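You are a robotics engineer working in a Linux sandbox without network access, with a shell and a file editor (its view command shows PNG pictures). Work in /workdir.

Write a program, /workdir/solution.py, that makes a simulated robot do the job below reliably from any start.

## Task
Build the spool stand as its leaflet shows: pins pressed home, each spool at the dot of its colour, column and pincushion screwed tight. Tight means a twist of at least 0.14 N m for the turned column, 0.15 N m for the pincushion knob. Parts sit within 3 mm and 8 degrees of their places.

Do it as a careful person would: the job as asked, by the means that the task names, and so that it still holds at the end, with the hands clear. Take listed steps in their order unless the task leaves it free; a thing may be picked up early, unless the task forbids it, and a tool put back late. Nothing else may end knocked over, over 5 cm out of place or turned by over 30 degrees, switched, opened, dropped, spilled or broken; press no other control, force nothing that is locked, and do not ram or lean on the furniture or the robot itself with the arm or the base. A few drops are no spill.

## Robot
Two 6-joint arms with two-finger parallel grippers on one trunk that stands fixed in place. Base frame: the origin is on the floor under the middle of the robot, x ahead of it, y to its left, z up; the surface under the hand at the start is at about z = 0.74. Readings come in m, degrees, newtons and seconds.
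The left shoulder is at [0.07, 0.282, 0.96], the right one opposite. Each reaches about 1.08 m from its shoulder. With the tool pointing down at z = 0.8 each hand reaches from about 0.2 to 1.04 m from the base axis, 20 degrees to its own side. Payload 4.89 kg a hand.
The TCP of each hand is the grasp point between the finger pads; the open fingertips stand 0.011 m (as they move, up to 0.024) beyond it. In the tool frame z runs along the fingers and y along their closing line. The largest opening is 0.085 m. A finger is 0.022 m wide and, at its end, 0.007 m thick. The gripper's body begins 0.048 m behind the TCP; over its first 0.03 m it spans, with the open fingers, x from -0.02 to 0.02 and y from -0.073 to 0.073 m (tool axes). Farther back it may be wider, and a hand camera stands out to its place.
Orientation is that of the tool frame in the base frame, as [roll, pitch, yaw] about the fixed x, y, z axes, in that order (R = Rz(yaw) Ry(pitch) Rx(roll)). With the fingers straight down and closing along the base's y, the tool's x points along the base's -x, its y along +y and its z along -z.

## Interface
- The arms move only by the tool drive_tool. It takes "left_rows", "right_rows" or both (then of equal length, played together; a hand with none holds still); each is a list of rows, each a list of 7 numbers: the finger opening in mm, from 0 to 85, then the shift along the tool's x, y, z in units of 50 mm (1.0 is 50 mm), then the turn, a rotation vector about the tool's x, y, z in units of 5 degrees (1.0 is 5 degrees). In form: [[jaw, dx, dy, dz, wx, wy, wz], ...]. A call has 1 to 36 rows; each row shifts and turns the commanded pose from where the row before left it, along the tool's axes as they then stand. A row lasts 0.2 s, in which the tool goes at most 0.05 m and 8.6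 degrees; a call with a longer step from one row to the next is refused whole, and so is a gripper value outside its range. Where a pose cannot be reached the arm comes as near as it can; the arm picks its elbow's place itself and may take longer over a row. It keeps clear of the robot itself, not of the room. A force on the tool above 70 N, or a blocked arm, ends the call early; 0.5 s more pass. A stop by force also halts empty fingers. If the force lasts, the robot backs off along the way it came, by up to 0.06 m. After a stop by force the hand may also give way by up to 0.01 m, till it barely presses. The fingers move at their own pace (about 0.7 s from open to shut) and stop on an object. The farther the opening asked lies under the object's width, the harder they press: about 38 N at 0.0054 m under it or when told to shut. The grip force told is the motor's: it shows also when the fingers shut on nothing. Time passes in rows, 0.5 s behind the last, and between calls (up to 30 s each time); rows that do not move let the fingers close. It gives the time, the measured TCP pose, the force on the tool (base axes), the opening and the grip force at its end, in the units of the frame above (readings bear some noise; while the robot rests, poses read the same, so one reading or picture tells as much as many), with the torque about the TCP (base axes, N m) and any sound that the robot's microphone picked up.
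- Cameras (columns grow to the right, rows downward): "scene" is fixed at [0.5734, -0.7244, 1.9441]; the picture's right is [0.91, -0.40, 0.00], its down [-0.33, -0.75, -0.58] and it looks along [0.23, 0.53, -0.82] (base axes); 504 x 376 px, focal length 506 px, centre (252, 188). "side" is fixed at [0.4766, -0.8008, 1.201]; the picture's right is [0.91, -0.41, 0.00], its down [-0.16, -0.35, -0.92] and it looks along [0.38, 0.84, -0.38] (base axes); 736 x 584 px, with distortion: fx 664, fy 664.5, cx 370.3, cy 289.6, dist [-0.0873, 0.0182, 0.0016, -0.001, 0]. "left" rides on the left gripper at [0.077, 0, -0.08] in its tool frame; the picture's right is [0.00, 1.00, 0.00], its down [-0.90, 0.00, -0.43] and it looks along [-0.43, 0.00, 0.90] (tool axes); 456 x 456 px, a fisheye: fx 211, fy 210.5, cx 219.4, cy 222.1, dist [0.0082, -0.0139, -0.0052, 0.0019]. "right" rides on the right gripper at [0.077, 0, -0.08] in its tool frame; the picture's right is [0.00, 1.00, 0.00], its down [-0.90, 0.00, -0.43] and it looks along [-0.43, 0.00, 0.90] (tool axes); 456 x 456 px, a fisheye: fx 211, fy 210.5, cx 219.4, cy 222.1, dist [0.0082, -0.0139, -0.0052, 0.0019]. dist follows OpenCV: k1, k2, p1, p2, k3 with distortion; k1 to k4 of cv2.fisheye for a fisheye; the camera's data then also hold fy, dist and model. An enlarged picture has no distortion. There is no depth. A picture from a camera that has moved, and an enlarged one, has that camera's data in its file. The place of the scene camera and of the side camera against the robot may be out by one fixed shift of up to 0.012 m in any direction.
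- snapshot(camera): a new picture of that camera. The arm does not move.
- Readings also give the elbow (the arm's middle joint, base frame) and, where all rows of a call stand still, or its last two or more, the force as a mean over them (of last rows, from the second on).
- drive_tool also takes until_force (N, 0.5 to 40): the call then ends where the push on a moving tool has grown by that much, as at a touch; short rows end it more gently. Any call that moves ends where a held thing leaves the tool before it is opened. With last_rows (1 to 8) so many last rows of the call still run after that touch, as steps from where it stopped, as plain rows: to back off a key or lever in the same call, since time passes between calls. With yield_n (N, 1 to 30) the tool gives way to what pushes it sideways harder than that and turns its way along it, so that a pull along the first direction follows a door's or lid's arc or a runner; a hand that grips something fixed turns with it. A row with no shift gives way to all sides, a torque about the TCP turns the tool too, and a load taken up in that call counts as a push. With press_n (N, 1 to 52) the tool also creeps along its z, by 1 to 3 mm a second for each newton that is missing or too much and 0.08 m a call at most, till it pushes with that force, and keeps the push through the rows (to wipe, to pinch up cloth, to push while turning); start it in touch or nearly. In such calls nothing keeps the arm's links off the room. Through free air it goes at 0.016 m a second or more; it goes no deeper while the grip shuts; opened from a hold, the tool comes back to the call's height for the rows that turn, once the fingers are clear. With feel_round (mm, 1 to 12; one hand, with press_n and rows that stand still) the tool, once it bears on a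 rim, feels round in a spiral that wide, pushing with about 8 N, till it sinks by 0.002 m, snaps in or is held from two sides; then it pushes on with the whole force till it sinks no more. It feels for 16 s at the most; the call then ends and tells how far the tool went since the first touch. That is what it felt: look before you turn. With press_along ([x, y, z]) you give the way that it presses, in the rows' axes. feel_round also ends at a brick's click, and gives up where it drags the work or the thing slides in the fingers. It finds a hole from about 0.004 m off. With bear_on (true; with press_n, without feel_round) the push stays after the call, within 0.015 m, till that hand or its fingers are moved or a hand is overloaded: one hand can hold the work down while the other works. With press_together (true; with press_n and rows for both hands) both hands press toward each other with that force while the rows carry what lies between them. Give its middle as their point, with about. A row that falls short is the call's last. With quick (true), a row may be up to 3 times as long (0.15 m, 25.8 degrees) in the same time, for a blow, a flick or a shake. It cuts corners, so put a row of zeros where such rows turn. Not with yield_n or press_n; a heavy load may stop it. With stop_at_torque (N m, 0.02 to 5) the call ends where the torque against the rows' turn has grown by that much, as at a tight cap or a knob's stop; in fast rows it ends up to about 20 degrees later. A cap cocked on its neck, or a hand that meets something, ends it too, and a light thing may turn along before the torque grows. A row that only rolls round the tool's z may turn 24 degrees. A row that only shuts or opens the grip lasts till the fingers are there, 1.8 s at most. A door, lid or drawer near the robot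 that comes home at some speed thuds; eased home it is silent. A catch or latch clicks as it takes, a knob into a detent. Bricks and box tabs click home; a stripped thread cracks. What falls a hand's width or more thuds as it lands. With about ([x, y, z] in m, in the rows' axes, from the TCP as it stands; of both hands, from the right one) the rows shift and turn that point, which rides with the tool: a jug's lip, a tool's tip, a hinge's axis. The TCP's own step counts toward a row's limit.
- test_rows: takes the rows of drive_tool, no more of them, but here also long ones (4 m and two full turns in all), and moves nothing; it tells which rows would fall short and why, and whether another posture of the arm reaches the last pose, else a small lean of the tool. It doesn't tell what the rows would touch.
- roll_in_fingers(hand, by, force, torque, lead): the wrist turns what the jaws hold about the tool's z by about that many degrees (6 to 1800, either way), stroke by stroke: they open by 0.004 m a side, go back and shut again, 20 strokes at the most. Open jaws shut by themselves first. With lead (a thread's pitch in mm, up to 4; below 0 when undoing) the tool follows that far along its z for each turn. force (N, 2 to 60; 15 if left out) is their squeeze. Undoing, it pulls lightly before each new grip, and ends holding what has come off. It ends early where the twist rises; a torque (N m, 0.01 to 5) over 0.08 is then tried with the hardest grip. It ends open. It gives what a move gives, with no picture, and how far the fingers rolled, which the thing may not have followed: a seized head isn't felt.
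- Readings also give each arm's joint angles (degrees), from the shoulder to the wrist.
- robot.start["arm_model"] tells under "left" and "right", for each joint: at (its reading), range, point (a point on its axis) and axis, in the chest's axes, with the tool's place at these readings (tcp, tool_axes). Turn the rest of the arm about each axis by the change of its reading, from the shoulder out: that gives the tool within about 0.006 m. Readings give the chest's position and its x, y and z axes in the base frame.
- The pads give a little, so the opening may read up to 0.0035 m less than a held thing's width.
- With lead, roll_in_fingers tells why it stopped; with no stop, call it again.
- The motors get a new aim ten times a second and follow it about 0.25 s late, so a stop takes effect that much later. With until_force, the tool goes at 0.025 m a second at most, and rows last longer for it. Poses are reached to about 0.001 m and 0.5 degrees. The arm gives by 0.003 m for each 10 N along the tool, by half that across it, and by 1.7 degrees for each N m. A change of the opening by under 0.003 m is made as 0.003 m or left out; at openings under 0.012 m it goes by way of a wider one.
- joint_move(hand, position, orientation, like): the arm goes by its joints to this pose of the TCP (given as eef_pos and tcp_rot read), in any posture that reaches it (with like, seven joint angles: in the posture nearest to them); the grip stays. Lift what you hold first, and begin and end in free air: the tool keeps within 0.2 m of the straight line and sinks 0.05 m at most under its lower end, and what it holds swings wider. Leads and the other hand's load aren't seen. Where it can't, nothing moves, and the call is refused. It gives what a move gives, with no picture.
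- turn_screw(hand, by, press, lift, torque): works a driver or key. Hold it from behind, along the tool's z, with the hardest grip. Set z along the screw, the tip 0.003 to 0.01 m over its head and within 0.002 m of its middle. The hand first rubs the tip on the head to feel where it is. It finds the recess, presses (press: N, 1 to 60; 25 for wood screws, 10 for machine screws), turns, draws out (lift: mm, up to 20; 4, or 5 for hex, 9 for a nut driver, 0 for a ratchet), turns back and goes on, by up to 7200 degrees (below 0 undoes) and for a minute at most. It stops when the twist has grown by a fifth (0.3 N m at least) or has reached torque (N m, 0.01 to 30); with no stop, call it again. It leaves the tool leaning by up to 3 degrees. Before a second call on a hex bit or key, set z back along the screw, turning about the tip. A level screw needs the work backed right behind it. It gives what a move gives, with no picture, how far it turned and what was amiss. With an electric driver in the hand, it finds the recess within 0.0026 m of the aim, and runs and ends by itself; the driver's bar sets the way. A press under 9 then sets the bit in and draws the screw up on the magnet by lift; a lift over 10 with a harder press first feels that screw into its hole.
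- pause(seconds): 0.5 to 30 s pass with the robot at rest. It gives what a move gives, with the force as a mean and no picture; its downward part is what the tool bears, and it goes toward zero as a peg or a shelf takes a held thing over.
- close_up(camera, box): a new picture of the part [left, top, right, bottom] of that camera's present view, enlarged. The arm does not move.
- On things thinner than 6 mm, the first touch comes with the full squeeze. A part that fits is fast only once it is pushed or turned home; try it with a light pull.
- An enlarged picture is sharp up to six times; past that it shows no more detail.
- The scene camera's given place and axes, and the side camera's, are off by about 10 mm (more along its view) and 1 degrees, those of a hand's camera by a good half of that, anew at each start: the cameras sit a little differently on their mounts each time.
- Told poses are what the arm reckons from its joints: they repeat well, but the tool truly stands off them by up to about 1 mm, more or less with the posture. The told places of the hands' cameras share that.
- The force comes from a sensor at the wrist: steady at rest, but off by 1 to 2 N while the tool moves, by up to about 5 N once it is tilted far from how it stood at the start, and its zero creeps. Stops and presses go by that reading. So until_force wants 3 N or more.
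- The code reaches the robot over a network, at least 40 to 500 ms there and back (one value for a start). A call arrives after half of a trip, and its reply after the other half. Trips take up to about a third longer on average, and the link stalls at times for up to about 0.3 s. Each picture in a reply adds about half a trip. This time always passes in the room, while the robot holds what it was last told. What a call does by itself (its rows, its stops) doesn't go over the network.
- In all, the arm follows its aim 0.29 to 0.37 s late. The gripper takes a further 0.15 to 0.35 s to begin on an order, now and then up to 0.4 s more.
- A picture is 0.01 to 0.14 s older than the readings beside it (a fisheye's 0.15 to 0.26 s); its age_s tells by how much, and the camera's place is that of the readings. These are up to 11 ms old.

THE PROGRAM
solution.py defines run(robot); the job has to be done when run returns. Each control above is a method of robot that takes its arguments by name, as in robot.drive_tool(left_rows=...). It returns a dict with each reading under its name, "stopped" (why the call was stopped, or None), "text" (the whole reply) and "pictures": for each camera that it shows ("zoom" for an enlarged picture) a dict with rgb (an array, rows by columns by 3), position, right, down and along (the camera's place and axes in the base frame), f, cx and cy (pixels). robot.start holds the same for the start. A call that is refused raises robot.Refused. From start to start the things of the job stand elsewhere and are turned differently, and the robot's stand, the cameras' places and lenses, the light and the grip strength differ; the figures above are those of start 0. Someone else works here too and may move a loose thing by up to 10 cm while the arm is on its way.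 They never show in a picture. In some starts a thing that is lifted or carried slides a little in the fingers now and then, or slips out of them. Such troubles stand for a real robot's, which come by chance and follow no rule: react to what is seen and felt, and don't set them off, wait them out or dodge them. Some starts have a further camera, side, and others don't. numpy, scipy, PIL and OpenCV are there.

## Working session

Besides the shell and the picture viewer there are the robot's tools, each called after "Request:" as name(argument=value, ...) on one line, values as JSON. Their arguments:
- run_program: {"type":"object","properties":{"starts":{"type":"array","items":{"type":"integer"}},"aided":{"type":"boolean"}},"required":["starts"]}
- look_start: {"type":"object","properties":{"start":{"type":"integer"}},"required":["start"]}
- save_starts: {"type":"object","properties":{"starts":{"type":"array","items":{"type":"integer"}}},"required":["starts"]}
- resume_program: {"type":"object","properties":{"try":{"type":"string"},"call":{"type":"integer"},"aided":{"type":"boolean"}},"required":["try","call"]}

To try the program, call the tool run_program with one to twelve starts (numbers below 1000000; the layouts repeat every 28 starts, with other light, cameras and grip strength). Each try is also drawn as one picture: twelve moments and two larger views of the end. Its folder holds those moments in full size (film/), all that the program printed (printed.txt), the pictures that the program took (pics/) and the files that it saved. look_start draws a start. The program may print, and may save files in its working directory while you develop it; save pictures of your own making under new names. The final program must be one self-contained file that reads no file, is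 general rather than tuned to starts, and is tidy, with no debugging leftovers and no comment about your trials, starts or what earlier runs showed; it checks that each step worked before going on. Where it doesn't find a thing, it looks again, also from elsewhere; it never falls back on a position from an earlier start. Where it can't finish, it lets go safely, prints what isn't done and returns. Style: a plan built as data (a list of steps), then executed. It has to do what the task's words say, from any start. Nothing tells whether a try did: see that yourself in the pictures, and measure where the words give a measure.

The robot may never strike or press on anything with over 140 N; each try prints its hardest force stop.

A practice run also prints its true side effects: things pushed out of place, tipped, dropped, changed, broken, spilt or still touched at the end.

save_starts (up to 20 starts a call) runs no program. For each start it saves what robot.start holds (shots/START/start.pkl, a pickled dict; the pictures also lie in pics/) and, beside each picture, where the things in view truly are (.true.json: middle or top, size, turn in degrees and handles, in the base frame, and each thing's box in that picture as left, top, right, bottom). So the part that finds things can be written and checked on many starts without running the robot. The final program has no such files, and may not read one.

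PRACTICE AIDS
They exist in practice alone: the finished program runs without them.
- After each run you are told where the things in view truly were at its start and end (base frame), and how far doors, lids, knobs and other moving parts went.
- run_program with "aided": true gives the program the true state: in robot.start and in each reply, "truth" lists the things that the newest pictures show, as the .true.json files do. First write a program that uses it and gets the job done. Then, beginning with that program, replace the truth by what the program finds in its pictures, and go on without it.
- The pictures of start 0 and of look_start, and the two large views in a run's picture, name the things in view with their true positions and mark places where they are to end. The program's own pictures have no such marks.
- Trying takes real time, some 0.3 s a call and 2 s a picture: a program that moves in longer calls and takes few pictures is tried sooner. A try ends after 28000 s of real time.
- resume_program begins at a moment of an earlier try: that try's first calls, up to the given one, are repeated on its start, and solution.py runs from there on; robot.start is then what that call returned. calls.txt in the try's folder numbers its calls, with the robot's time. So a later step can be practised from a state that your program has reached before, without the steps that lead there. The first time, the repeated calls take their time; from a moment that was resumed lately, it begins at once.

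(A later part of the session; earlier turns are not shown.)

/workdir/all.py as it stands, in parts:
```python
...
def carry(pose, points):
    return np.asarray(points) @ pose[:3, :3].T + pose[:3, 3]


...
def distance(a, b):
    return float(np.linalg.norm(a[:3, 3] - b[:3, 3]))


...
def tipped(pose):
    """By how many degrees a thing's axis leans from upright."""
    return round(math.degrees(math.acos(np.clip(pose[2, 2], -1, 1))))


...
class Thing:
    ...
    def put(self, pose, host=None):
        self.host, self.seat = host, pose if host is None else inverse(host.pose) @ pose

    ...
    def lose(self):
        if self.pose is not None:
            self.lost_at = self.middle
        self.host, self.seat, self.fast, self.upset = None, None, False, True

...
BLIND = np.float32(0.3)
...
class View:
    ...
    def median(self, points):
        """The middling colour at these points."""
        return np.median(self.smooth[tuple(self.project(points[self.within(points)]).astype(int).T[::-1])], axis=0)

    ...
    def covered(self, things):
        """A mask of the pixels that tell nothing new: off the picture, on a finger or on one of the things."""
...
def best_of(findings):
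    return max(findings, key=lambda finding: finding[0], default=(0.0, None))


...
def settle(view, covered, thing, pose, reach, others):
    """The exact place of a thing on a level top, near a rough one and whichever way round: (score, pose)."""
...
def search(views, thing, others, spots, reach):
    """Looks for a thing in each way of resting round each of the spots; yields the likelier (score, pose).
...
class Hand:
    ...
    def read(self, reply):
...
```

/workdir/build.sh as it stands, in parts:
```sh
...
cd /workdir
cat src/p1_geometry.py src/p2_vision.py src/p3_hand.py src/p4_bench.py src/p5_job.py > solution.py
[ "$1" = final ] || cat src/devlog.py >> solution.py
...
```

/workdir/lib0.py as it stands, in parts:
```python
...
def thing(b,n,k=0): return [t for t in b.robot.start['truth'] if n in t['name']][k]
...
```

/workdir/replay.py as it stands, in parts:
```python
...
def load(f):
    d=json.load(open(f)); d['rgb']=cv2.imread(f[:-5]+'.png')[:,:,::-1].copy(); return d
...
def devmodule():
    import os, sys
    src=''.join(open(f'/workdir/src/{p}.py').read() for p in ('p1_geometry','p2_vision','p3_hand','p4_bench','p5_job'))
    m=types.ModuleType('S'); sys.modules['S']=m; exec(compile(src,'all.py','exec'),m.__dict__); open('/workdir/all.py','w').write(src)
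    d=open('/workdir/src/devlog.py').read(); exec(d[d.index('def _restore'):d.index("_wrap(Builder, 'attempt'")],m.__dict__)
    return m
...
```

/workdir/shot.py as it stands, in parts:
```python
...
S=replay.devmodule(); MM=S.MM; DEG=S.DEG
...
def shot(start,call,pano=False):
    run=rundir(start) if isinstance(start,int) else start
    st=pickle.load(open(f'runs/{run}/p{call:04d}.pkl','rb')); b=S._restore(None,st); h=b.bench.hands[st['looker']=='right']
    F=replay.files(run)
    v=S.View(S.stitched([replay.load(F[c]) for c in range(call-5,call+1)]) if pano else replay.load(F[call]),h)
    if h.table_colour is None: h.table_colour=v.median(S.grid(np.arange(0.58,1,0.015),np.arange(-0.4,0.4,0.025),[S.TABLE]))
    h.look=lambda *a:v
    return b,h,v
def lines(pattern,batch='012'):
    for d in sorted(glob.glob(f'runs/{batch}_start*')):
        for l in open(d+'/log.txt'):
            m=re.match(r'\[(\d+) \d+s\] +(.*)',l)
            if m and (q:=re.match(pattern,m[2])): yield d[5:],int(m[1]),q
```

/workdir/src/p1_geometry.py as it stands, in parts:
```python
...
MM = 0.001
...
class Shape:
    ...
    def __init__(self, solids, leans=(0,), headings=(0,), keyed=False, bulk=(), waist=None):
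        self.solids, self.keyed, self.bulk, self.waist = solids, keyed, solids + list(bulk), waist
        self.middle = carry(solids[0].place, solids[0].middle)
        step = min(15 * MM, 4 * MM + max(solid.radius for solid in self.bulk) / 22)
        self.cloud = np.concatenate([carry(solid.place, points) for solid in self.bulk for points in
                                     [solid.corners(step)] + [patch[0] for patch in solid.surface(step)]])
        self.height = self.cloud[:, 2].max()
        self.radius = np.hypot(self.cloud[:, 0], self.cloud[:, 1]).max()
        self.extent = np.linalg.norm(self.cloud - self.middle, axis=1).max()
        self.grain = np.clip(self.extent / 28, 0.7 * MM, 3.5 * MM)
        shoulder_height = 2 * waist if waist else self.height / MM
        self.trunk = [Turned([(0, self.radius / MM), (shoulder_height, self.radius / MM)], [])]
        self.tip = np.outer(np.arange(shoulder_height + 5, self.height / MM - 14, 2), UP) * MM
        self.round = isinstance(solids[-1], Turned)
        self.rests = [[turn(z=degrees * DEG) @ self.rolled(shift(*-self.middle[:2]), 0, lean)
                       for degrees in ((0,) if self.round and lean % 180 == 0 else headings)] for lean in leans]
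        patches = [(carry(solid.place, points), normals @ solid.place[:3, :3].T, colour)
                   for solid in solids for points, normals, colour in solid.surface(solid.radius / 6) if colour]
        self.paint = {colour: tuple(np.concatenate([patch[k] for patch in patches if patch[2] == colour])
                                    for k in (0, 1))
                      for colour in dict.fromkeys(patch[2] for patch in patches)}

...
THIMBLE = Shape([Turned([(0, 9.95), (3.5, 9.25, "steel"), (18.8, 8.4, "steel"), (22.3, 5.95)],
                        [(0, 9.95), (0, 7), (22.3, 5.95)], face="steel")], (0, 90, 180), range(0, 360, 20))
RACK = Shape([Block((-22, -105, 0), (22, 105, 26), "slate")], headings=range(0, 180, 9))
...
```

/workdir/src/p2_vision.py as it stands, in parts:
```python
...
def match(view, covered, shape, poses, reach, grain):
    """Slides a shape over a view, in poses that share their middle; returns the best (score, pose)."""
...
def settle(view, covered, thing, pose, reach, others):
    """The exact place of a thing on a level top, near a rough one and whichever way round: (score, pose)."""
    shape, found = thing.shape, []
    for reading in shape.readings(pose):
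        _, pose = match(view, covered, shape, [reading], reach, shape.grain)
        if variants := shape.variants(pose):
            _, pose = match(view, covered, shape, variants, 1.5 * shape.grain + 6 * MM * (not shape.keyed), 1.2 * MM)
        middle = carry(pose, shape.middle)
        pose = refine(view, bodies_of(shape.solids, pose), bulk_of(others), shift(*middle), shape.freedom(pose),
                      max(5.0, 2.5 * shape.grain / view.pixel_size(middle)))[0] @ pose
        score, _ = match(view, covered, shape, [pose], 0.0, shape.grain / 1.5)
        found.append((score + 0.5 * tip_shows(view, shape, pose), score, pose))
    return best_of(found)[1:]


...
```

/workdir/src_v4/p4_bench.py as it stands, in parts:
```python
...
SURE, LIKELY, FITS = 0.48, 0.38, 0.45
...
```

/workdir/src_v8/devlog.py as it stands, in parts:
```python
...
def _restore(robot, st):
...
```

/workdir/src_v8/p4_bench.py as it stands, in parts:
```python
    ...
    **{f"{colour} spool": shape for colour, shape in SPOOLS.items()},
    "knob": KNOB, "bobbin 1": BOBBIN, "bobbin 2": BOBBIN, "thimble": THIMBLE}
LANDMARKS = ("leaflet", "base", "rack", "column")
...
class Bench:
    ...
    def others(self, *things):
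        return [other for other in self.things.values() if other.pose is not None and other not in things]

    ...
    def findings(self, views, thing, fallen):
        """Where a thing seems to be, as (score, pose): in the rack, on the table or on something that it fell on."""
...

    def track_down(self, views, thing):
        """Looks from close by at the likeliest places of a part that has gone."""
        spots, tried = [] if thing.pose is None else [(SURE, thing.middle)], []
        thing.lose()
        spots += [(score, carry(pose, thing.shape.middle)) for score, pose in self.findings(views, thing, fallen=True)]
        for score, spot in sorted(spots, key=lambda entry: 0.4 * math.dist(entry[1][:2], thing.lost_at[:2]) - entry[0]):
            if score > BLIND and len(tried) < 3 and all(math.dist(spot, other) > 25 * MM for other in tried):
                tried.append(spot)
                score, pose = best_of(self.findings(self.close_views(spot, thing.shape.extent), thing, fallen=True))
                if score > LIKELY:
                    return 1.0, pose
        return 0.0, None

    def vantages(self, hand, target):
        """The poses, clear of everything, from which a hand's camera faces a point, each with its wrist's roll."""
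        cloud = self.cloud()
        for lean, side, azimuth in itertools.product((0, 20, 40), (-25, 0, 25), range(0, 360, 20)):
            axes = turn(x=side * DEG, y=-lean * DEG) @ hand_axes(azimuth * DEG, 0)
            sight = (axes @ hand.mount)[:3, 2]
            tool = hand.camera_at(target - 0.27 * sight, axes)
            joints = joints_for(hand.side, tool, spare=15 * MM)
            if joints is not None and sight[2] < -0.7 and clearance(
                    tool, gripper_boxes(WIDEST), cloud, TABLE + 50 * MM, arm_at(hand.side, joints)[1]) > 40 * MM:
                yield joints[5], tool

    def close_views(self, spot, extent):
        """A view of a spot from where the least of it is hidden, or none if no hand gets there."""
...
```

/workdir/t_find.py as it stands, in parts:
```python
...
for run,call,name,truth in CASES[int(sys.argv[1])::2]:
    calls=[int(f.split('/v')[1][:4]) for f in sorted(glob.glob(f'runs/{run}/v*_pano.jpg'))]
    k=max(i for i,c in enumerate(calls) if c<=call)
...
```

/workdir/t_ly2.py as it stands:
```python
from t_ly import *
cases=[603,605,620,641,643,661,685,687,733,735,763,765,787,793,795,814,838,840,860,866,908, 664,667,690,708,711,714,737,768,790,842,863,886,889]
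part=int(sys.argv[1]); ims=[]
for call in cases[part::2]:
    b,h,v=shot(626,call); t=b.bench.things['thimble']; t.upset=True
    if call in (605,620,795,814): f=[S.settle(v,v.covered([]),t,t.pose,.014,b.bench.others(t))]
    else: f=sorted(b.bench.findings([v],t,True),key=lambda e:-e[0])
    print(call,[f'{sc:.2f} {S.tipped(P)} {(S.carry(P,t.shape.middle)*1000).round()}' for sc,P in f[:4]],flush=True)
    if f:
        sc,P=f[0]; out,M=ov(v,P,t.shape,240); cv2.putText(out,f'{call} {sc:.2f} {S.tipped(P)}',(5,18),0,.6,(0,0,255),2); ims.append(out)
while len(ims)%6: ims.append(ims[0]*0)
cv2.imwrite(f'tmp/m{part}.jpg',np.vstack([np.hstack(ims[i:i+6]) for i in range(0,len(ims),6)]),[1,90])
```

```bash
cd /workdir; python - <<'E'
s=open('src/p1_geometry.py').read()
s=s.replace("np.clip(self.extent / 28, 0.7 * MM, 3.5 * MM)","np.clip(self.extent / 28, 0.5 * MM, 3.5 * MM)")
s=s.replace("[(0, 9.95), (0, 7), (22.3, 5.95)]","[(0, 9.95), (0, 7.9), (22.3, 5.95)]")
open('src/p1_geometry.py','w').write(s)
s=open('src/p2_vision.py').read()
s=s.replace('''            _, pose = match(view, covered, shape, variants, 1.5 * shape.grain + 6 * MM * (not shape.keyed), 1.2 * MM)
''','''            _, pose = match(view, covered, shape, variants, 1.5 * shape.grain + 6 * MM * (not shape.keyed),
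                            min(shape.grain, 1.2 * MM))
''')
open('src/p2_vision.py','w').write(s)
E
export OMP_NUM_THREADS=1; time (python t_ly2.py 0 > tmp/a0.txt & python t_ly2.py 1 > tmp/a1.txt; wait); sort -n tmp/a0.txt tmp/a1.txt; python -c "
import cv2,numpy as np
cv2.imwrite('tmp/m.jpg',np.vstack([cv2.imread(f'tmp/m{i}.jpg') for i in (0,1)]))"; cat t_sight.py; cat t_close.py
```

```text
603 ['0.61 90 [913. 163. 750.]', '0.42 0 [911. 160. 751.]', '0.41 0 [911. 160. 751.]', '0.34 90 [907. 163. 750.]']
605 ['0.67 90 [914. 162. 750.]']
620 ['0.32 90 [643. 127. 750.]']
641 ['0.64 90 [635. 111. 750.]', '0.63 90 [635. 111. 750.]', '0.38 180 [626. 106. 751.]', '0.36 180 [626. 108. 751.]']
643 ['0.67 90 [635. 111. 750.]', '0.67 90 [635. 111. 750.]', '0.38 180 [625. 104. 751.]', '0.38 180 [625. 104. 751.]']
661 ['0.64 90 [635. 111. 750.]', '0.64 90 [635. 111. 750.]', '0.39 180 [625. 105. 751.]', '0.38 180 [625. 105. 751.]']
664 ['0.31 90 [867. -12. 750.]', '0.28 90 [878.  20. 750.]']
667 ['0.30 90 [811.  71. 750.]', '0.30 90 [811.  71. 750.]']
685 ['0.64 90 [635. 111. 750.]', '0.64 90 [635. 111. 750.]', '0.37 180 [624. 105. 751.]', '0.37 180 [624. 106. 751.]']
687 ['0.65 90 [635. 111. 750.]', '0.65 90 [635. 111. 750.]', '0.37 180 [629. 100. 751.]', '0.34 0 [639. 110. 751.]']
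690 ['0.32 90 [653. -27. 750.]', '0.29 90 [656.  23. 750.]']
708 ['0.32 90 [818. -95. 750.]', '0.29 90 [ 790. -104.  750.]', '0.28 90 [816. -96. 750.]', '0.27 0 [820. -91. 751.]']
711 ['0.38 90 [1086.   67.  750.]', '0.37 180 [1098.   68.  751.]', '0.33 90 [1086.   68.  750.]', '0.33 180 [1097.   68.  751.]']
714 ['0.38 90 [1078. -101.  750.]', '0.36 90 [1078. -104.  750.]', '0.34 90 [1077. -115.  750.]', '0.32 90 [1076. -173.  750.]']
733 ['0.65 90 [635. 111. 750.]', '0.65 90 [635. 111. 750.]', '0.41 180 [625. 106. 751.]', '0.37 180 [624. 107. 751.]']
735 ['0.67 90 [635. 111. 750.]', '0.42 90 [642. 124. 750.]', '0.39 180 [625. 105. 751.]', '0.38 180 [625. 105. 751.]']
737 ['0.33 90 [462. 126. 750.]', '0.32 90 [467. 103. 750.]', '0.25 90 [492. 125. 750.]']
763 ['0.65 90 [635. 111. 750.]', '0.65 90 [635. 111. 750.]', '0.39 180 [624. 108. 751.]', '0.39 180 [624. 108. 751.]']
765 ['0.68 90 [635. 111. 750.]', '0.68 90 [635. 111. 750.]', '0.39 180 [624. 105. 751.]', '0.39 180 [624. 105. 751.]']
768 ['0.36 90 [877. -14. 750.]', '0.32 90 [870. -24. 750.]', '0.31 90 [825. -84. 750.]', '0.23 90 [871.  70. 750.]']
787 ['0.65 90 [635. 111. 750.]', '0.65 90 [635. 111. 750.]', '0.40 180 [624. 106. 751.]', '0.39 180 [624. 105. 751.]']
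790 ['0.38 90 [465.   6. 750.]', '0.33 90 [494.  26. 750.]', '0.31 90 [494. -51. 750.]', '0.28 90 [494. -35. 750.]']
793 ['0.64 90 [635. 111. 750.]', '0.64 90 [635. 111. 750.]', '0.38 180 [627. 110. 751.]', '0.38 180 [627. 110. 751.]']
795 ['0.30 180 [612. 118. 751.]']
814 ['0.30 180 [612. 119. 751.]']
838 ['0.65 90 [636. 113. 750.]', '0.64 90 [636. 113. 750.]', '0.39 180 [627. 108. 751.]', '0.37 180 [626. 108. 751.]']
840 ['0.69 90 [636. 113. 750.]', '0.68 90 [636. 113. 750.]', '0.40 180 [625. 107. 751.]', '0.38 180 [625. 107. 751.]']
842 ['0.26 90 [812. 295. 750.]', '0.25 90 [808. 281. 750.]', '0.20 90 [804. 323. 750.]', '0.20 90 [793. 335. 750.]']
860 ['0.65 90 [636. 113. 750.]', '0.65 90 [636. 113. 750.]', '0.38 180 [626. 110. 751.]', '0.38 180 [626. 110. 751.]']
863 ['0.39 90 [465. -11. 750.]', '0.39 90 [465. -11. 750.]', '0.28 90 [494. -38. 750.]']
866 ['0.66 90 [637. 112. 750.]', '0.65 90 [637. 112. 750.]', '0.39 180 [627. 105. 751.]', '0.35 180 [637. 120. 751.]']
886 ['0.36 180 [1098.   68.  751.]', '0.36 90 [1085.   58.  750.]', '0.34 90 [1085.   58.  750.]', '0.30 180 [1098.   69.  751.]']
889 ['0.25 90 [819. -95. 749.]', '0.24 0 [824. -87. 751.]', '0.24 90 [814. -99. 750.]']
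908 ['0.65 90 [636. 113. 750.]', '0.64 90 [636. 113. 750.]', '0.41 180 [625. 107. 751.]', '0.38 180 [626. 106. 751.]']
from shot import *
import collections
cases=[]
for bt in sys.argv[2:]:
  for d in [x[:-8] for x in sorted(glob.glob(f'runs/{bt}_start*/log.txt'))]:
    name=None
    for l in open(d+'/log.txt'):
        m=re.match(r'\[(\d+) \d+s\] +(.*)',l)
        if not m: continue
        if q:=re.match(r'take (.*?) (left|right) slant',m[2]): name=q[1]
        elif m[2].startswith(('TROUBLE','fit','release')): name=None
        elif name and (q:=re.match(r'settle (.*?) score (\S+)',m[2])) and q[1]==name:
            cases.append((d[5:],int(m[1]),name,float(q[2]))); name=None
n=0
for run,call,name,old in cases:
    try: st=pickle.load(open(f'runs/{run}/p{call:04d}.pkl','rb'))
    except Exception: continue
    if not st['things'][name][3]: continue
    n+=1
    if n%2!=int(sys.argv[1]): continue
    b,h,v=shot(run,call); t=b.bench.things[name]; o=b.bench.others(t)
    sc,p=S.settle(v,v.covered([]),t,t.pose,.014,o)
    pts,_=v.outline(S.bodies_of(t.shape.solids,p)); seen=(v.within(pts)&S.unhidden(v.eye,pts,v.fingers)).mean()
    print(run,call,name,'tip',S.tipped(p),f'old {old:.2f} new {sc:.2f} seen {seen:.2f} moved {S.distance(p,t.pose)*1000:.1f} turned {np.linalg.norm(S.rotation_between(p,t.pose))/DEG:.1f}',flush=True)
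from shot import *
seen=set(); cases=[]
for bt in ('013','015','016','017'):
    prev=None
    for r,c,q in lines(r'recognise (\w+ spool|knob) (\S+) ?(.*)',bt):
        for cc in (c,):
            name=q[1]
            if glob.glob(f"runs/{r}/v{cc:04d}_set_{name.replace(' ','')}.jpg") and (r,cc,name) not in seen and (r[-3:]!='526' or cc<420): seen.add((r,cc,name)); cases.append((r,cc,name,q[3]))
for run,call,name,res in cases[int(sys.argv[1])::2]:
    try: b,h,v=shot(run,call)
    except Exception as e: print(run,call,'no state'); continue
    t=b.bench.things[name]; t.lose(); t0=time.time()
    f=sorted(b.bench.findings([v],t,True),key=lambda e:-e[0])
    print(run,call,name,f'{time.time()-t0:.0f}s',' | '.join(f"{s:.2f} {(S.carry(p,t.shape.middle)*1000).round().astype(int).tolist()} {S.tipped(p)}" for s,p in f[:4]),'<<',res[-45:],flush=True)
real	0m33.566s
user	1m2.496s
sys	0m0.613s
```

```bash
cd /workdir; python - <<'E'
s=open('src/p4_bench.py').read()
old=s[s.index("    def track_down"):s.index("    def vantages")]
new='''    def track_down(self, views, thing):
        """Looks from close by at the likeliest places of a part that has gone."""
        spots, tried, best = [] if thing.pose is None else [(SURE, thing.middle)], [], (0.0, None)
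        thing.lose()
        spots += [(score, carry(pose, thing.shape.middle)) for score, pose in self.findings(views, thing, fallen=True)]
        for score, spot in sorted(spots, key=lambda entry: 0.4 * math.dist(entry[1][:2], thing.lost_at[:2]) - entry[0]):
            if score > BLIND and len(tried) < 3 and all(math.dist(spot, other) > 25 * MM for other in tried):
                tried.append(spot)
                best = best_of([best, *self.findings(self.close_views(spot, thing.shape.extent), thing, fallen=True)])
                if best[0] > SURE:
                    break
        return (1.0, best[1]) if best[0] > LIKELY else (0.0, None)

'''
open('src/p4_bench.py','w').write(s.replace(old,new))
s=open('replay.py').read()
s=s.replace("open(f'/workdir/src/{p}.py')","open(f'/workdir/{os.environ.get(\"SRC\",\"src\")}/{p}.py')")
open('replay.py','w').write(s)
E
cat > t_reg.py <<'E'
from shot import *
import os
out={}
for batch in ('025','026'):
  for d in sorted(glob.glob(f'runs/{batch}_start*')):
    run=d[5:]; txt=open(d+'/log.txt').read()
    # close sights of small things
    name=None
    for l in txt.split('\n'):
        m=re.match(r'\[(\d+) \d+s\] +(.*)',l)
        if not m: continue
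        if q:=re.match(r'take (.*?) (left|right) slant',m[2]): name=q[1]
        elif m[2].startswith(('TROUBLE','fit','release')): name=None
        elif name and (q:=re.match(r'settle (.*?) score (\S+)',m[2])) and q[1]==name:
            call=int(m[1]); b,h,v=shot(run,call); t=b.bench.things[name]
            if name.startswith(('thimble','bobbin')) or S.tipped(t.pose)>20 and name!='column':
                sc,p=S.settle(v,v.covered([]),t,t.pose,.014,b.bench.others(t)); out['sight',run,call,name]=(sc,S.carry(p,t.shape.middle),S.tipped(p))
            name=None
    # first survey
    call=int(re.search(r'\[(\d+) \d+s\] +recognise thimble',txt)[1])
    panos=sorted(int(f.split('/v')[-1][:4]) for f in glob.glob(d+'/v*_pano.jpg')); k=panos.index(call)
    views=[shot(run,c,True)[2] for c in panos[k-1:k+1]]
    later=min(c for c in (int(f[-8:-4]) for f in glob.glob(d+'/s*.pkl')) if c>=call)
    b=S._restore(None,pickle.load(open(f'{d}/s{later:04d}.pkl','rb'))); T=b.bench.things
    for n in ('bobbin 1','bobbin 2','thimble'): T[n].seat=None
    for n in ('bobbin 1','bobbin 2','thimble'):
        t0=time.time(); f=sorted(b.bench.findings(views,T[n],False),key=lambda e:-e[0])
        if not f: out['pano',run,call,n]=(0,np.zeros(3),0,0); continue
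        sc,p=f[0]; second=max([s for s,q in f if S.distance(p,q)>.02],default=0); T[n].put(p)
        out['pano',run,call,n]=(sc,S.carry(p,T[n].shape.middle),second,time.time()-t0)
pickle.dump(out,open(f'tmp/reg_{os.environ["SRC"]}.pkl','wb'))
E
export OMP_NUM_THREADS=1; time (SRC=src timeout 570 python t_reg.py & SRC=src_v8 timeout 570 python t_reg.py; wait)
```

```text
real	3m8.598s
user	5m47.966s
sys	0m4.998s
```

```bash
cd /workdir; W=170 ./lg 026_start622 0 2000 | grep -B42 -A30 "does not go in" | head -130
```

```text
[199 607s] l n3 [681.8 17.4 876.2] roll -7.0 F [-0.3 -0.7 1. ] Tz 0.02 gap 6.0 
[200 610s] l n19 {until_force: 4} [681.8 17.9 843.9] roll -7.0 F [-0.4 -0.5 1.5] Tz 0.02 gap 6.0 STOP14 force
[200 610s] left 11.2
[201 613s] l n10 {press_n: 8.04} [681.8 17.9 843.9] roll -7.0 F [-1.4 -0.2 7.2] Tz 0.04 gap 6.0 
[201 613s] left 11.2
[202 617s] l n14 {press_n: 5.04} [681.8 18. 843.8] roll -7.0 F [ 0.4 -1.7 4.1] Tz 0.03 gap 6.0 
[202 617s] left 11.1
[203 620s] l n10 {press_n: 8.04} [681.9 18. 843.8] roll -7.0 F [-0.7 -0.8 7.6] Tz 0.01 gap 6.0 
[203 620s] left 11.1
[204 624s] l n14 {press_n: 5.04} [681.8 17.4 843.7] roll -7.0 F [ 0. -1.9 3.5] Tz 0.05 gap 6.0 
[204 624s] left 11.0
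[205 627s] l n10 {press_n: 8.04} [681.8 17.2 843.7] roll -7.0 F [-0.7 -0.8 7.4] Tz 0.03 gap 6.0 
[205 627s] left 11.0
[206 631s] l n14 {press_n: 5.04} [681.8 17.7 843.5] roll -7.0 F [-0.8 -0.5 3.8] Tz 0.03 gap 6.0 
[206 631s] left 10.8
[207 634s] l n10 {press_n: 8.04} [681.7 17.6 843.5] roll -7.0 F [-1.3 -0.2 7.5] Tz 0.03 gap 6.0 
[207 634s] left 10.8
[208 635s] l n3 [681.7 17.6 843.5] roll -7.0 F [-0.5 -0.6 1.9] Tz 0.02 gap 6.0 
[208 635s] left 10.8
[210 638s] fit pin 1 in hand share 0.68 moved [-0.7 0.4 -0. ] turned [ 0.1 0.2 -0.7] at [688.7 13.5 844.4] 
[211 638s] fit base share 0.82 moved [ 0.1 0.4 -0. ] turned [0. 0. 0.] at [740.6 -0.1 752. ] 
[212 644s] l n4 [681.5 18.1 875.9] roll -7.6 F [-0.5 -0.8 1.4] Tz 0.04 gap 6.0 
[213 645s] l n3 [681.5 18. 876. ] roll -7.6 F [-0.7 -0.7 1.6] Tz 0.04 gap 6.0 
[214 649s] l n19 {until_force: 4} [681.8 18.2 843.4] roll -7.6 F [-0.5 -0.5 2.3] Tz 0.02 gap 6.0 STOP14 force
[214 649s] left 11.0
[215 652s] l n10 {press_n: 8.55} [681.5 17.9 843.4] roll -7.6 F [-1.1 0.4 7.8] Tz 0.03 gap 6.0 
[215 652s] left 11.0
[216 656s] l n14 {press_n: 5.55} [681. 17.7 843.4] roll -7.6 F [-0.3 -1.1 5.4] Tz 0.04 gap 6.0 
[216 656s] left 11.0
[217 658s] l n10 {press_n: 8.55} [681. 17.5 843.4] roll -7.5 F [-1.1 0.1 8.3] Tz 0.02 gap 6.0 
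[217 658s] left 11.0
[218 662s] l n14 {press_n: 5.55} [681.3 17.2 843.3] roll -7.5 F [ 0.4 -2. 5.3] Tz 0.04 gap 6.0 
[218 662s] left 10.9
[219 665s] l n10 {press_n: 8.55} [681. 17.5 843.3] roll -7.5 F [ 0.2 -1.8 7.8] Tz 0.03 gap 6.0 
[219 665s] left 11.0
[220 669s] l n14 {press_n: 5.55} [681.3 17.3 843.1] roll -7.5 F [ 0.1 -2.4 5.6] Tz 0.04 gap 6.0 
[220 669s] left 10.7
[221 672s] l n10 {press_n: 8.55} [680.9 17.5 843.1] roll -7.5 F [-0.1 -2.1 8. ] Tz 0.04 gap 6.0 
[221 672s] left 10.7
[222 673s] l n3 [680.9 17.1 843.1] roll -7.5 F [ 0.1 -1.6 4.2] Tz 0.04 gap 6.0 
[223 675s] l n3 [680.8 18.2 843.1] roll -7.6 F [-0.3 -0.7 1.8] Tz 0.04 gap 6.0 
[223 675s] left 10.7
[224 677s] TROUBLE the pin 1 does not go in
[224 677s] PREPARE
[234 697s] r n1 [ 467.9 -242.3 1180. ] roll 7.1 F [-0.2 0.4 -0.1] Tz -0.03 gap 85.2 
[240 697s] recognise leaflet 1.00 [1041.5 -346.8 780.8] tipped 0 
[240 697s] fit base share 0.87 moved [ 0.5 -0.2 0.1] turned [ 0. 0. -0.] at [741.1 -0.3 752.1] 
[240 697s] recognise base 1.00 [741.1 -0.3 752.1] tipped 0 
[240 697s] recognise rack 1.00 [721.1 228.8 752.3] tipped 0 
[240 697s] recognise deck 1.00 [869.1 327.5 752.9] tipped 0 
[240 697s] recognise red spool 1.00 [ 891.2 -307. 764.4] tipped 0 
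[240 697s] recognise yellow spool 1.00 [609.4 149.7 764.4] tipped 0 
[240 697s] recognise green spool 1.00 [ 712.3 -358.3 764.3] tipped 0 
[240 697s] recognise blue spool 1.00 [ 716.1 -141.4 764.4] tipped 0 
[240 697s] recognise pink spool 1.00 [ 744.4 -233.4 764.4] tipped 0 
[240 697s] recognise knob 1.00 [ 896.2 -175.2 758.2] tipped 0 
[240 697s] recognise bobbin 1 1.00 [ 666.4 -260.8 745.7] tipped 0 
[240 697s] recognise bobbin 2 1.00 [ 808.9 -402.9 745.7] tipped 0 
[240 697s] recognise thimble 1.00 [ 658.4 -168.1 751.1] tipped 0 
[241 711s] l n5 [ 360.4 441. 1329.5] roll -30.1 F [-0.5 -0.3 -0.2] Tz -0.03 gap 6.0 
[244 722s] fit pin 1 in hand share 0.95 moved [ 2.2 0.2 -1.6] turned [-0.1 2.5 0.4] at [724.6 309.9 835.6] 
[245 722s] fit rack share 0.88 moved [-0.1 0.1 0.2] turned [ 0. 0. -0.] at [721.1 228.9 752.5] 
[246 727s] l n3 [720.1 312.8 876.9] roll -39.4 F [-0.7 -0.4 1.9] Tz 0.04 gap 6.0 
[247 728s] l n3 [720.1 312.7 877. ] roll -39.4 F [-0.9 -0.2 2. ] Tz 0.05 gap 6.0 
[248 733s] l n21 {until_force: 4} [720.7 312.6 825. ] roll -39.4 F [-0.3 -0.8 2.5] Tz 0.05 gap 6.0 STOP20 force
[248 733s] left -2.0
[248 733s] release pin 1 at [726.6 308.7 745.5]
[249 735s] l n1 [720.7 312.6 825. ] roll -39.4 F [-0.7 -0.6 1.7] Tz 0.04 gap 24.0 
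[250 737s] STEP pin 1
[250 737s] take pin 1 left slant -15 for press [688.9 13.3 750.1]
[252 742s] fit rack share 0.91 moved [-0.7 -0. 0. ] turned [0. 0. 0.2] at [720.3 228.8 752.6] 
[253 744s] l n3 [726. 308.9 881.4] roll -70.6 F [-0.7 -0.4 1. ] Tz 0.02 gap 24.0 
[254 748s] l n16 {until_force: 5} [726.3 309.4 812.1] roll -70.6 F [-0.6 -0.8 0.9] Tz 0.02 gap 24.0 
```

```bash
cd /workdir; python - <<'E'
import pickle,numpy as np
np.set_printoptions(precision=1,suppress=True)
a=pickle.load(open('tmp/reg_src_v8.pkl','rb')); b=pickle.load(open('tmp/reg_src.pkl','rb'))
for kind in ('sight','pano'):
  for nm in ('thimble','bobbin','other'):
    ks=[k for k in a if k[0]==kind and (k[3].startswith(nm) or nm=='other' and not k[3].startswith(('thimble','bobbin')))]
    if not ks: continue
    A=np.array([a[k][0] for k in ks]); B=np.array([b[k][0] for k in ks]); D=np.array([np.linalg.norm(a[k][1]-b[k][1])*1000 for k in ks])
    print(kind,nm,len(ks),'old min/med %.2f %.2f new %.2f %.2f'%(A.min(),np.median(A),B.min(),np.median(B)),'diff med %.2f max %.2f'%(np.median(D),D.max()))
    if kind=='pano': print('   second old max %.2f new max %.2f; time %.1f %.1f'%(max(a[k][2] for k in ks),max(b[k][2] for k in ks),np.mean([a[k][3] for k in ks]),np.mean([b[k][3] for k in ks])))
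    for k,d in zip(ks,D):
        if d>1.0 and not (kind=='pano' and nm=='bobbin' and d>30) or b[k][0]<.48: print('     ',k,'%.2f'%a[k][0],a[k][1]*1000,'%.2f'%b[k][0],b[k][1]*1000,round(b[k][2],2))
print([ (k[1][-3:],round(b[k][0],2),round(b[k][2],2)) for k in b if k[0]=='pano' and k[3]=='thimble'])
E
W=170 ./lg 026_start622 150 199 | grep -v "press_n: 5\|left 1[01]" | tail -60; ls runs/026_start622/v01[5-9]*pin1*.jpg runs/026_start622/v02*pin1*.jpg
```

```text
sight thimble 28 old min/med 0.23 0.62 new 0.30 0.74 diff med 0.01 max 15.03
      ('sight', '026_start626', 605, 'thimble') 0.30 [908.8 161.4 749.9] 0.67 [913.7 162.4 750.1] 90
      ('sight', '026_start626', 620, 'thimble') 0.23 [632.7 116.2 749.7] 0.32 [643.3 126.8 749.6] 90
      ('sight', '026_start626', 795, 'thimble') 0.32 [607.8 120.6 751.1] 0.30 [611.7 118.2 750.9] 180
      ('sight', '026_start626', 814, 'thimble') 0.37 [609.6 120.4 750.9] 0.30 [612.1 119.2 751.1] 180
sight bobbin 52 old min/med 0.43 0.57 new 0.38 0.54 diff med 0.01 max 0.05
      ('sight', '025_start612', 471, 'bobbin 2') 0.44 [ 624.7 -297.9  745.6] 0.42 [ 624.7 -297.9  745.6] 0
      ('sight', '025_start615', 606, 'bobbin 1') 0.54 [ 881.8 -256.4  745.6] 0.46 [ 881.8 -256.4  745.6] 0
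      ('sight', '025_start615', 623, 'bobbin 2') 0.45 [982.   22.6 745.6] 0.41 [982.   22.6 745.6] 0
      ('sight', '025_start616', 481, 'bobbin 2') 0.48 [ 979.6 -334.2  745.7] 0.42 [ 979.6 -334.2  745.7] 0
      ('sight', '025_start618', 504, 'bobbin 2') 0.46 [ 915.1 -347.8  745.8] 0.44 [ 915.1 -347.8  745.8] 0
      ('sight', '025_start619', 461, 'bobbin 1') 0.50 [1002.6 -295.6  745.6] 0.45 [1002.6 -295.6  745.6] 0
      ('sight', '025_start619', 481, 'bobbin 2') 0.47 [1071.6 -417.3  745.7] 0.38 [1071.6 -417.3  745.7] 0
      ('sight', '025_start620', 532, 'bobbin 2') 0.46 [ 804.1 -261.5  745.7] 0.43 [ 804.1 -261.5  745.7] 0
      ('sight', '026_start624', 508, 'bobbin 1') 0.43 [ 913.1 -344.6  745.5] 0.42 [ 913.1 -344.6  745.5] 0
      ('sight', '026_start624', 525, 'bobbin 2') 0.52 [ 759.  -249.5  745.6] 0.47 [ 759.  -249.5  745.6] 0
      ('sight', '026_start630', 462, 'bobbin 2') 0.49 [1014.5  -99.3  745.7] 0.44 [1014.6  -99.3  745.7] 0
sight other 7 old min/med 0.44 0.54 new 0.44 0.54 diff med 0.00 max 0.00
      ('sight', '025_start610', 219, 'pin 1') 0.44 [772.2 -41.3 766.3] 0.44 [772.2 -41.3 766.3] 90
pano thimble 24 old min/med 0.49 0.57 new 0.58 0.66 diff med 0.04 max 2.88
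   second old max 0.47 new max 0.49; time 3.2 3.8
      ('pano', '025_start611', 58, 'thimble') 0.57 [ 718.6 -102.   751.2] 0.68 [ 716.1 -101.4  751.3] 0.33
      ('pano', '025_start614', 58, 'thimble') 0.62 [660.3 -98.2 751.2] 0.74 [659.4 -97.4 751.2] 0.37
      ('pano', '025_start616', 58, 'thimble') 0.52 [ 934.1 -178.1  751.1] 0.60 [ 935.5 -179.5  751.1] 0.35
      ('pano', '026_start626', 58, 'thimble') 0.58 [975.3 -43.7 751.3] 0.67 [977.8 -42.4 751.1] 0.37
pano bobbin 48 old min/med 0.00 0.60 new 0.00 0.60 diff med 0.02 max 4.35
   second old max 0.69 new max 0.69; time 1.2 1.3
      ('pano', '025_start610', 58, 'bobbin 1') 0.66 [ 901.  -241.6  745.7] 0.65 [ 897.9 -240.5  745.7] 0.64
      ('pano', '025_start611', 58, 'bobbin 1') 0.64 [ 723.4 -150.6  745.7] 0.64 [ 726.4 -151.4  745.8] 0.59
      ('pano', '025_start616', 58, 'bobbin 1') 0.63 [ 857.5 -150.1  745.7] 0.63 [ 859.2 -153.5  745.7] 0.62
      ('pano', '025_start620', 58, 'bobbin 2') 0.46 [ 803.6 -261.9  745.8] 0.46 [ 803.6 -261.9  745.8] 0
      ('pano', '025_start621', 58, 'bobbin 1') 0.60 [ 994.6 -259.9  745.7] 0.61 [ 991.7 -258.9  745.7] 0.58
      ('pano', '026_start629', 58, 'bobbin 2') 0.00 [0. 0. 0.] 0.00 [0. 0. 0.] 0
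      ('pano', '026_start630', 59, 'bobbin 2') 0.56 [1016.6  -99.2  745.7] 0.55 [1014.9  -99.2  745.7] 0
      ('pano', '026_start631', 59, 'bobbin 2') 0.43 [ 973.2 -244.6  745.7] 0.43 [ 973.2 -244.6  745.7] 0
      ('pano', '026_start633', 58, 'bobbin 1') 0.64 [ 866.  -134.1  745.7] 0.63 [ 869.5 -136.6  745.7] 0.62
[('610', 0.64, 0.35), ('611', 0.68, 0.33), ('612', 0.76, 0.41), ('613', 0.58, 0.32), ('614', 0.74, 0.37), ('615', 0.59, 0.35), ('616', 0.6, 0.35), ('617', 0.69, 0), ('618', 0.67, 0.4), ('619', 0.62, 0.37), ('620', 0.74, 0.36), ('621', 0.58, 0.37), ('622', 0.76, 0.37), ('623', 0.71, 0.32), ('624', 0.72, 0.38), ('625', 0.6, 0.38), ('626', 0.67, 0.37), ('627', 0.63, 0.33), ('628', 0.65, 0.38), ('629', 0.76, 0.49), ('630', 0.59, 0.34), ('631', 0.59, 0.4), ('632', 0.62, 0.41), ('633', 0.73, 0.38)]
[150 482s] l n8 {press_n: 7.91} [741. -0.9 885.4] roll 146.8 F [-0.2 -1.2 7.7] Tz 0.21 gap 31.2 
[151 484s] l n8 {press_n: 7.91} [741. -0.9 885.3] roll 144.7 F [-0. -1.1 7.7] Tz 0.23 gap 31.2 
[152 487s] l n8 {press_n: 7.91} [741.1 -1. 885.3] roll 142.5 F [-0.3 -0.9 7.4] Tz 0.23 gap 31.2 
[153 490s] l n8 {press_n: 7.91} [741. -0.9 885.3] roll 140.8 F [-0.6 -0.4 8.3] Tz 0.21 gap 31.2 
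[154 492s] l n8 {press_n: 7.91} [741.1 -1. 885.2] roll 139.2 F [-1.3 -0.2 7.6] Tz 0.39 gap 31.2 
[154 492s] left -0.3
[154 492s] release column at [740.5 -0.5 764. ]
[155 494s] l n3 [741.2 -0.9 885.2] roll 138.8 F [-0.2 -0.2 2.5] Tz 0.34 gap 31.2 
[156 495s] l n3 [740.6 -0.7 885.2] roll 138.3 F [ 0.1 -0.9 -0. ] Tz 0.08 gap 31.2 
[157 497s] l n1 [740.6 -0.7 885.3] roll 138.3 F [-0.1 -0.2 -0.5] Tz -0.02 gap 46.0 
[159 499s] fit base share 0.96 moved [-0.1 0.1 0.1] turned [ 0. 0. -1.3] at [740.4 -0.3 752.1] 
[160 499s] fit column share 0.79 moved [ 0.2 -0.2 0.4] turned [ 0.1 0.1 -0. ] at [740.6 -0.5 840.4] 
[160 499s] STEP pin 1
[160 499s] take pin 1 left slant -15 for press [688.2 13.2 750.1]
[162 511s] fit rack share 0.93 moved [-0.4 -1.1 0. ] turned [0. 0. 0.] at [720.6 228.6 752.6] 
[163 513s] l n3 [726.5 310.7 881. ] roll -70.7 F [-0.5 -0.5 0.8] Tz 0.01 gap 24.0 
[164 517s] l n16 {until_force: 5} [725.6 308.7 811.7] roll -70.5 F [-0.8 -0.4 0.7] Tz 0.01 gap 24.0 
[165 519s] l n1 [725.5 308.6 811.8] roll -70.4 F [-0.7 -0.6 0.7] Tz 0.03 gap 6.0 
[166 521s] l n5 [725.4 308.6 841.8] roll -70.4 F [-0.3 -0.8 0.3] Tz 0.0 gap 6.0 
[168 526s] fit pin 1 in hand share 0.61 moved [ 8.7 -0. 14. ] turned [-0. 14.5 0.1] at [682.9 15.4 818.8] 
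[169 526s] fit base share 0.86 moved [-0.1 -0.3 -0.1] turned [0. 0. 0.] at [740.3 -0.7 752. ] 
[170 530s] l n4 [680.6 16.9 875.7] roll -7.0 F [-0.6 -0.8 1.7] Tz 0.03 gap 6.0 
[171 532s] l n3 [680.6 16.9 875.7] roll -7.0 F [-0.7 -0.9 1.1] Tz 0.07 gap 6.0 
[172 536s] l n19 {until_force: 4} [681.3 16.4 842.5] roll -6.9 F [-0.1 -0.7 1.6] Tz 0.03 gap 6.0 STOP13 force
[173 539s] l n10 {press_n: 8.15} [681.1 16.5 842.4] roll -6.9 F [-1.4 -0.1 7.2] Tz 0.05 gap 6.0 
[175 545s] l n10 {press_n: 8.15} [680.9 16.5 842.3] roll -6.9 F [-1.2 -0.3 7.7] Tz 0.05 gap 6.0 
[177 552s] l n10 {press_n: 8.15} [681.2 16.3 842.2] roll -7.4 F [-0.9 -1. 7.8] Tz 0.07 gap 6.0 
[179 559s] l n10 {press_n: 8.15} [680.6 16.1 842.2] roll -7.4 F [-1.2 -0.8 7.6] Tz 0.02 gap 6.0 
[180 560s] l n3 [681.2 17.1 842.4] roll -7.5 F [-1.1 -0.8 2.1] Tz 0.04 gap 6.0 
[182 563s] fit pin 1 in hand share 0.79 moved [-7.2 -0.3 4.2] turned [ 0. -11. 0.1] at [695.4 8.2 854.1] 
[183 563s] fit base share 0.83 moved [ 0.3 -0. 0.1] turned [0. 0. 0.1] at [740.6 -0.7 752. ] 
[184 568s] l n4 [682.2 15.9 878. ] roll -6.9 F [-0.4 -0.5 0.7] Tz 0.02 gap 6.0 
[185 570s] l n3 [682.2 15.9 878.1] roll -6.9 F [-0.4 -0.6 1.1] Tz 0.0 gap 6.0 
[186 574s] l n19 {until_force: 4} [682.6 15.8 844.3] roll -6.9 F [-0.5 -0.2 2.4] Tz 0.01 gap 6.0 STOP14 force
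[187 576s] l n10 {press_n: 8.11} [682.6 15.7 844.3] roll -6.9 F [-1.6 0. 7.3] Tz 0.01 gap 6.0 
[189 583s] l n10 {press_n: 8.11} [682.3 16. 844.2] roll -6.9 F [-0.7 -0.1 7.6] Tz 0.0 gap 6.0 
[191 590s] l n10 {press_n: 8.11} [682.6 16.2 844.1] roll -7.0 F [-0.9 -0.7 7.7] Tz 0.03 gap 6.0 
[193 596s] l n10 {press_n: 8.11} [682.3 15.8 843.9] roll -6.9 F [ 0. -1.6 7.7] Tz 0.01 gap 6.0 
[194 598s] l n3 [682.7 16.2 843.9] roll -7.0 F [-0.4 -1. 2.1] Tz 0.03 gap 6.0 
[195 600s] l n6 [682.7 16.1 873.2] roll -7.0 F [-0.3 -0.2 0.6] Tz 0.0 gap 6.0 
[196 600s] fit pin 1 in hand share 0.42 moved [ 1.1 -0.6 -1.2] turned [-0. 3. 0.] at [686.6 12.8 825.1] 
[197 600s] fit base share 0.82 moved [-0.2 0.2 -0. ] turned [ 0. 0. -0.1] at [740.5 -0.5 752. ] 
[198 605s] l n3 [681.8 17.4 876.2] roll -7.0 F [-0.3 -0.8 1.3] Tz 0.02 gap 6.0 
[199 607s] l n3 [681.8 17.4 876.2] roll -7.0 F [-0.3 -0.7 1. ] Tz 0.02 gap 6.0 
runs/026_start622/v0168_fit_pin1.jpg
runs/026_start622/v0182_fit_pin1.jpg
runs/026_start622/v0196_fit_pin1.jpg
runs/026_start622/v0210_fit_pin1.jpg
runs/026_start622/v0244_fit_pin1.jpg
runs/026_start622/v0258_fit_pin1.jpg
runs/026_start622/v0270_fit_pin1.jpg
```

```bash
cd /workdir; sed -i 's|score, _ = match(view, covered, shape, \[pose\], 0.0, shape.grain / 1.5)|score, _ = match(view, covered, shape, [pose], 0.0, max(shape.grain / 1.5, 0.45 * MM))|' src/p2_vision.py; python mk.py 3 620 622:168,182,196,210,244,258:pin1; W=170 ./lg 026_start622 254 285 | head -50
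```

```text
[254 748s] l n16 {until_force: 5} [726.3 309.4 812.1] roll -70.6 F [-0.6 -0.8 0.9] Tz 0.02 gap 24.0 
[255 750s] l n1 [726.3 309.4 812.2] roll -70.6 F [-0.7 -0.9 0.9] Tz 0.02 gap 6.0 
[256 752s] l n5 [726.2 309.5 842.2] roll -70.6 F [-0.6 -0.6 0.3] Tz -0.01 gap 6.0 
[258 757s] fit pin 1 in hand share 0.86 moved [ 0.1 -0.3 -0.5] turned [-0.2 -0.1 -0. ] at [689. 13. 835.6] 
[259 757s] fit base share 0.83 moved [-0.7 -0.2 -0.2] turned [ 0. 0. -0.1] at [740.4 -0.4 751.9] 
[260 762s] l n3 [689.1 13.7 860.1] roll -7.8 F [-0.1 -0.3 0.9] Tz 0.01 gap 6.0 
[261 763s] l n3 [689.1 13.7 860.2] roll -7.8 F [-0.1 -0.4 1. ] Tz 0.01 gap 6.0 
[262 767s] l n19 {until_force: 4} [688.2 13.8 823.8] roll -7.8 F [-0.7 -0.4 -1.3] Tz 0.02 gap 6.0 STOP15 force
[262 767s] left 7.7
[263 770s] l n9 {press_n: 8.01} [688.4 13.6 821.2] roll -7.8 F [-1.5 0.8 6.5] Tz 0.0 gap 6.0 
[263 770s] left 5.1
[264 772s] l n8 {press_n: 17.01} [688.6 13.5 815.7] roll -7.8 F [-2. 1. 13.1] Tz 0.0 gap 6.0 {heard: snap}
[264 772s] release pin 1 at [688.2 13.2 749.9]
[265 774s] l n3 [688.7 13.5 815.8] roll -7.8 F [-1.5 0.2 8.1] Tz 0.02 gap 6.0 
[266 775s] l n3 [688.6 13.5 815.9] roll -7.8 F [ 1.4 -0.9 2.1] Tz 0.02 gap 6.0 
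[267 777s] l n1 [688.5 13.6 815.8] roll -7.8 F [-0.3 -0.6 1.5] Tz 0.02 gap 24.0 
[269 779s] fit base share 0.82 moved [0.3 0.2 0.2] turned [0. 0. 0.] at [740.6 -0.2 752.1] 
[270 779s] fit pin 1 share 0.88 moved [ 0.3 -0. 0.2] turned [ 0. -0.1 0. ] at [688.8 13.3 785.2] 
[270 779s] STEP pin 2
[270 779s] take pin 2 left slant -15 for press [711.6 -45.6 750.1]
[272 787s] fit rack share 0.90 moved [0.1 0.2 0.1] turned [ 0. 0. -0.] at [720.4 229.1 752.7] 
[273 789s] l n3 [722.1 269.8 881.9] roll -66.6 F [-0.8 -0.4 0.7] Tz 0.02 gap 24.0 
[274 794s] l n17 {until_force: 5} [722.1 269.8 812.1] roll -66.6 F [-0.8 -0.7 0.9] Tz 0.0 gap 24.0 
[275 796s] l n1 [722.1 269.8 812.2] roll -66.6 F [-0.8 -0.7 0.9] Tz 0.02 gap 6.0 
[276 798s] l n5 [722.1 269.6 841.7] roll -66.6 F [-0.7 -0.3 0.5] Tz -0.01 gap 6.0 
[278 804s] fit pin 2 in hand share 0.72 moved [ 0. -0.3 0. ] turned [ 0.1 0.1 -0. ] at [711.9 -46.4 833.5] 
[279 804s] fit base share 0.88 moved [ 0.1 -0.3 -0.2] turned [0. 0. 0.] at [740.7 -0.6 751.8] 
[280 808s] l n3 [710.7 -46.5 860. ] roll 56.3 F [-0.1 -0.2 0.6] Tz 0.01 gap 6.0 
[281 810s] l n3 [710.7 -46.5 860. ] roll 56.3 F [-0.1 -0.1 0.7] Tz 0.01 gap 6.0 
[282 813s] l n19 {until_force: 4} [710.1 -46.7 828.3] roll 56.4 F [ 0.5 -0.2 0.1] Tz 0.01 gap 6.0 STOP13 force
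[282 813s] left 11.9
[283 816s] l n10 {press_n: 7.66} [710.4 -46.4 821.4] roll 56.4 F [-0.3 0.5 4.7] Tz 0.02 gap 6.0 
[283 816s] left 5.0
[284 819s] l n8 {press_n: 16.66} [710.4 -46.8 815.8] roll 56.4 F [-1.8 1.4 12.8] Tz 0.02 gap 6.0 {heard: snap}
[284 819s] release pin 2 at [711.7 -46. 749.8]
[285 820s] l n3 [710.5 -46.8 815.9] roll 56.4 F [-0.7 0.9 7.5] Tz 0.02 gap 6.0 
```

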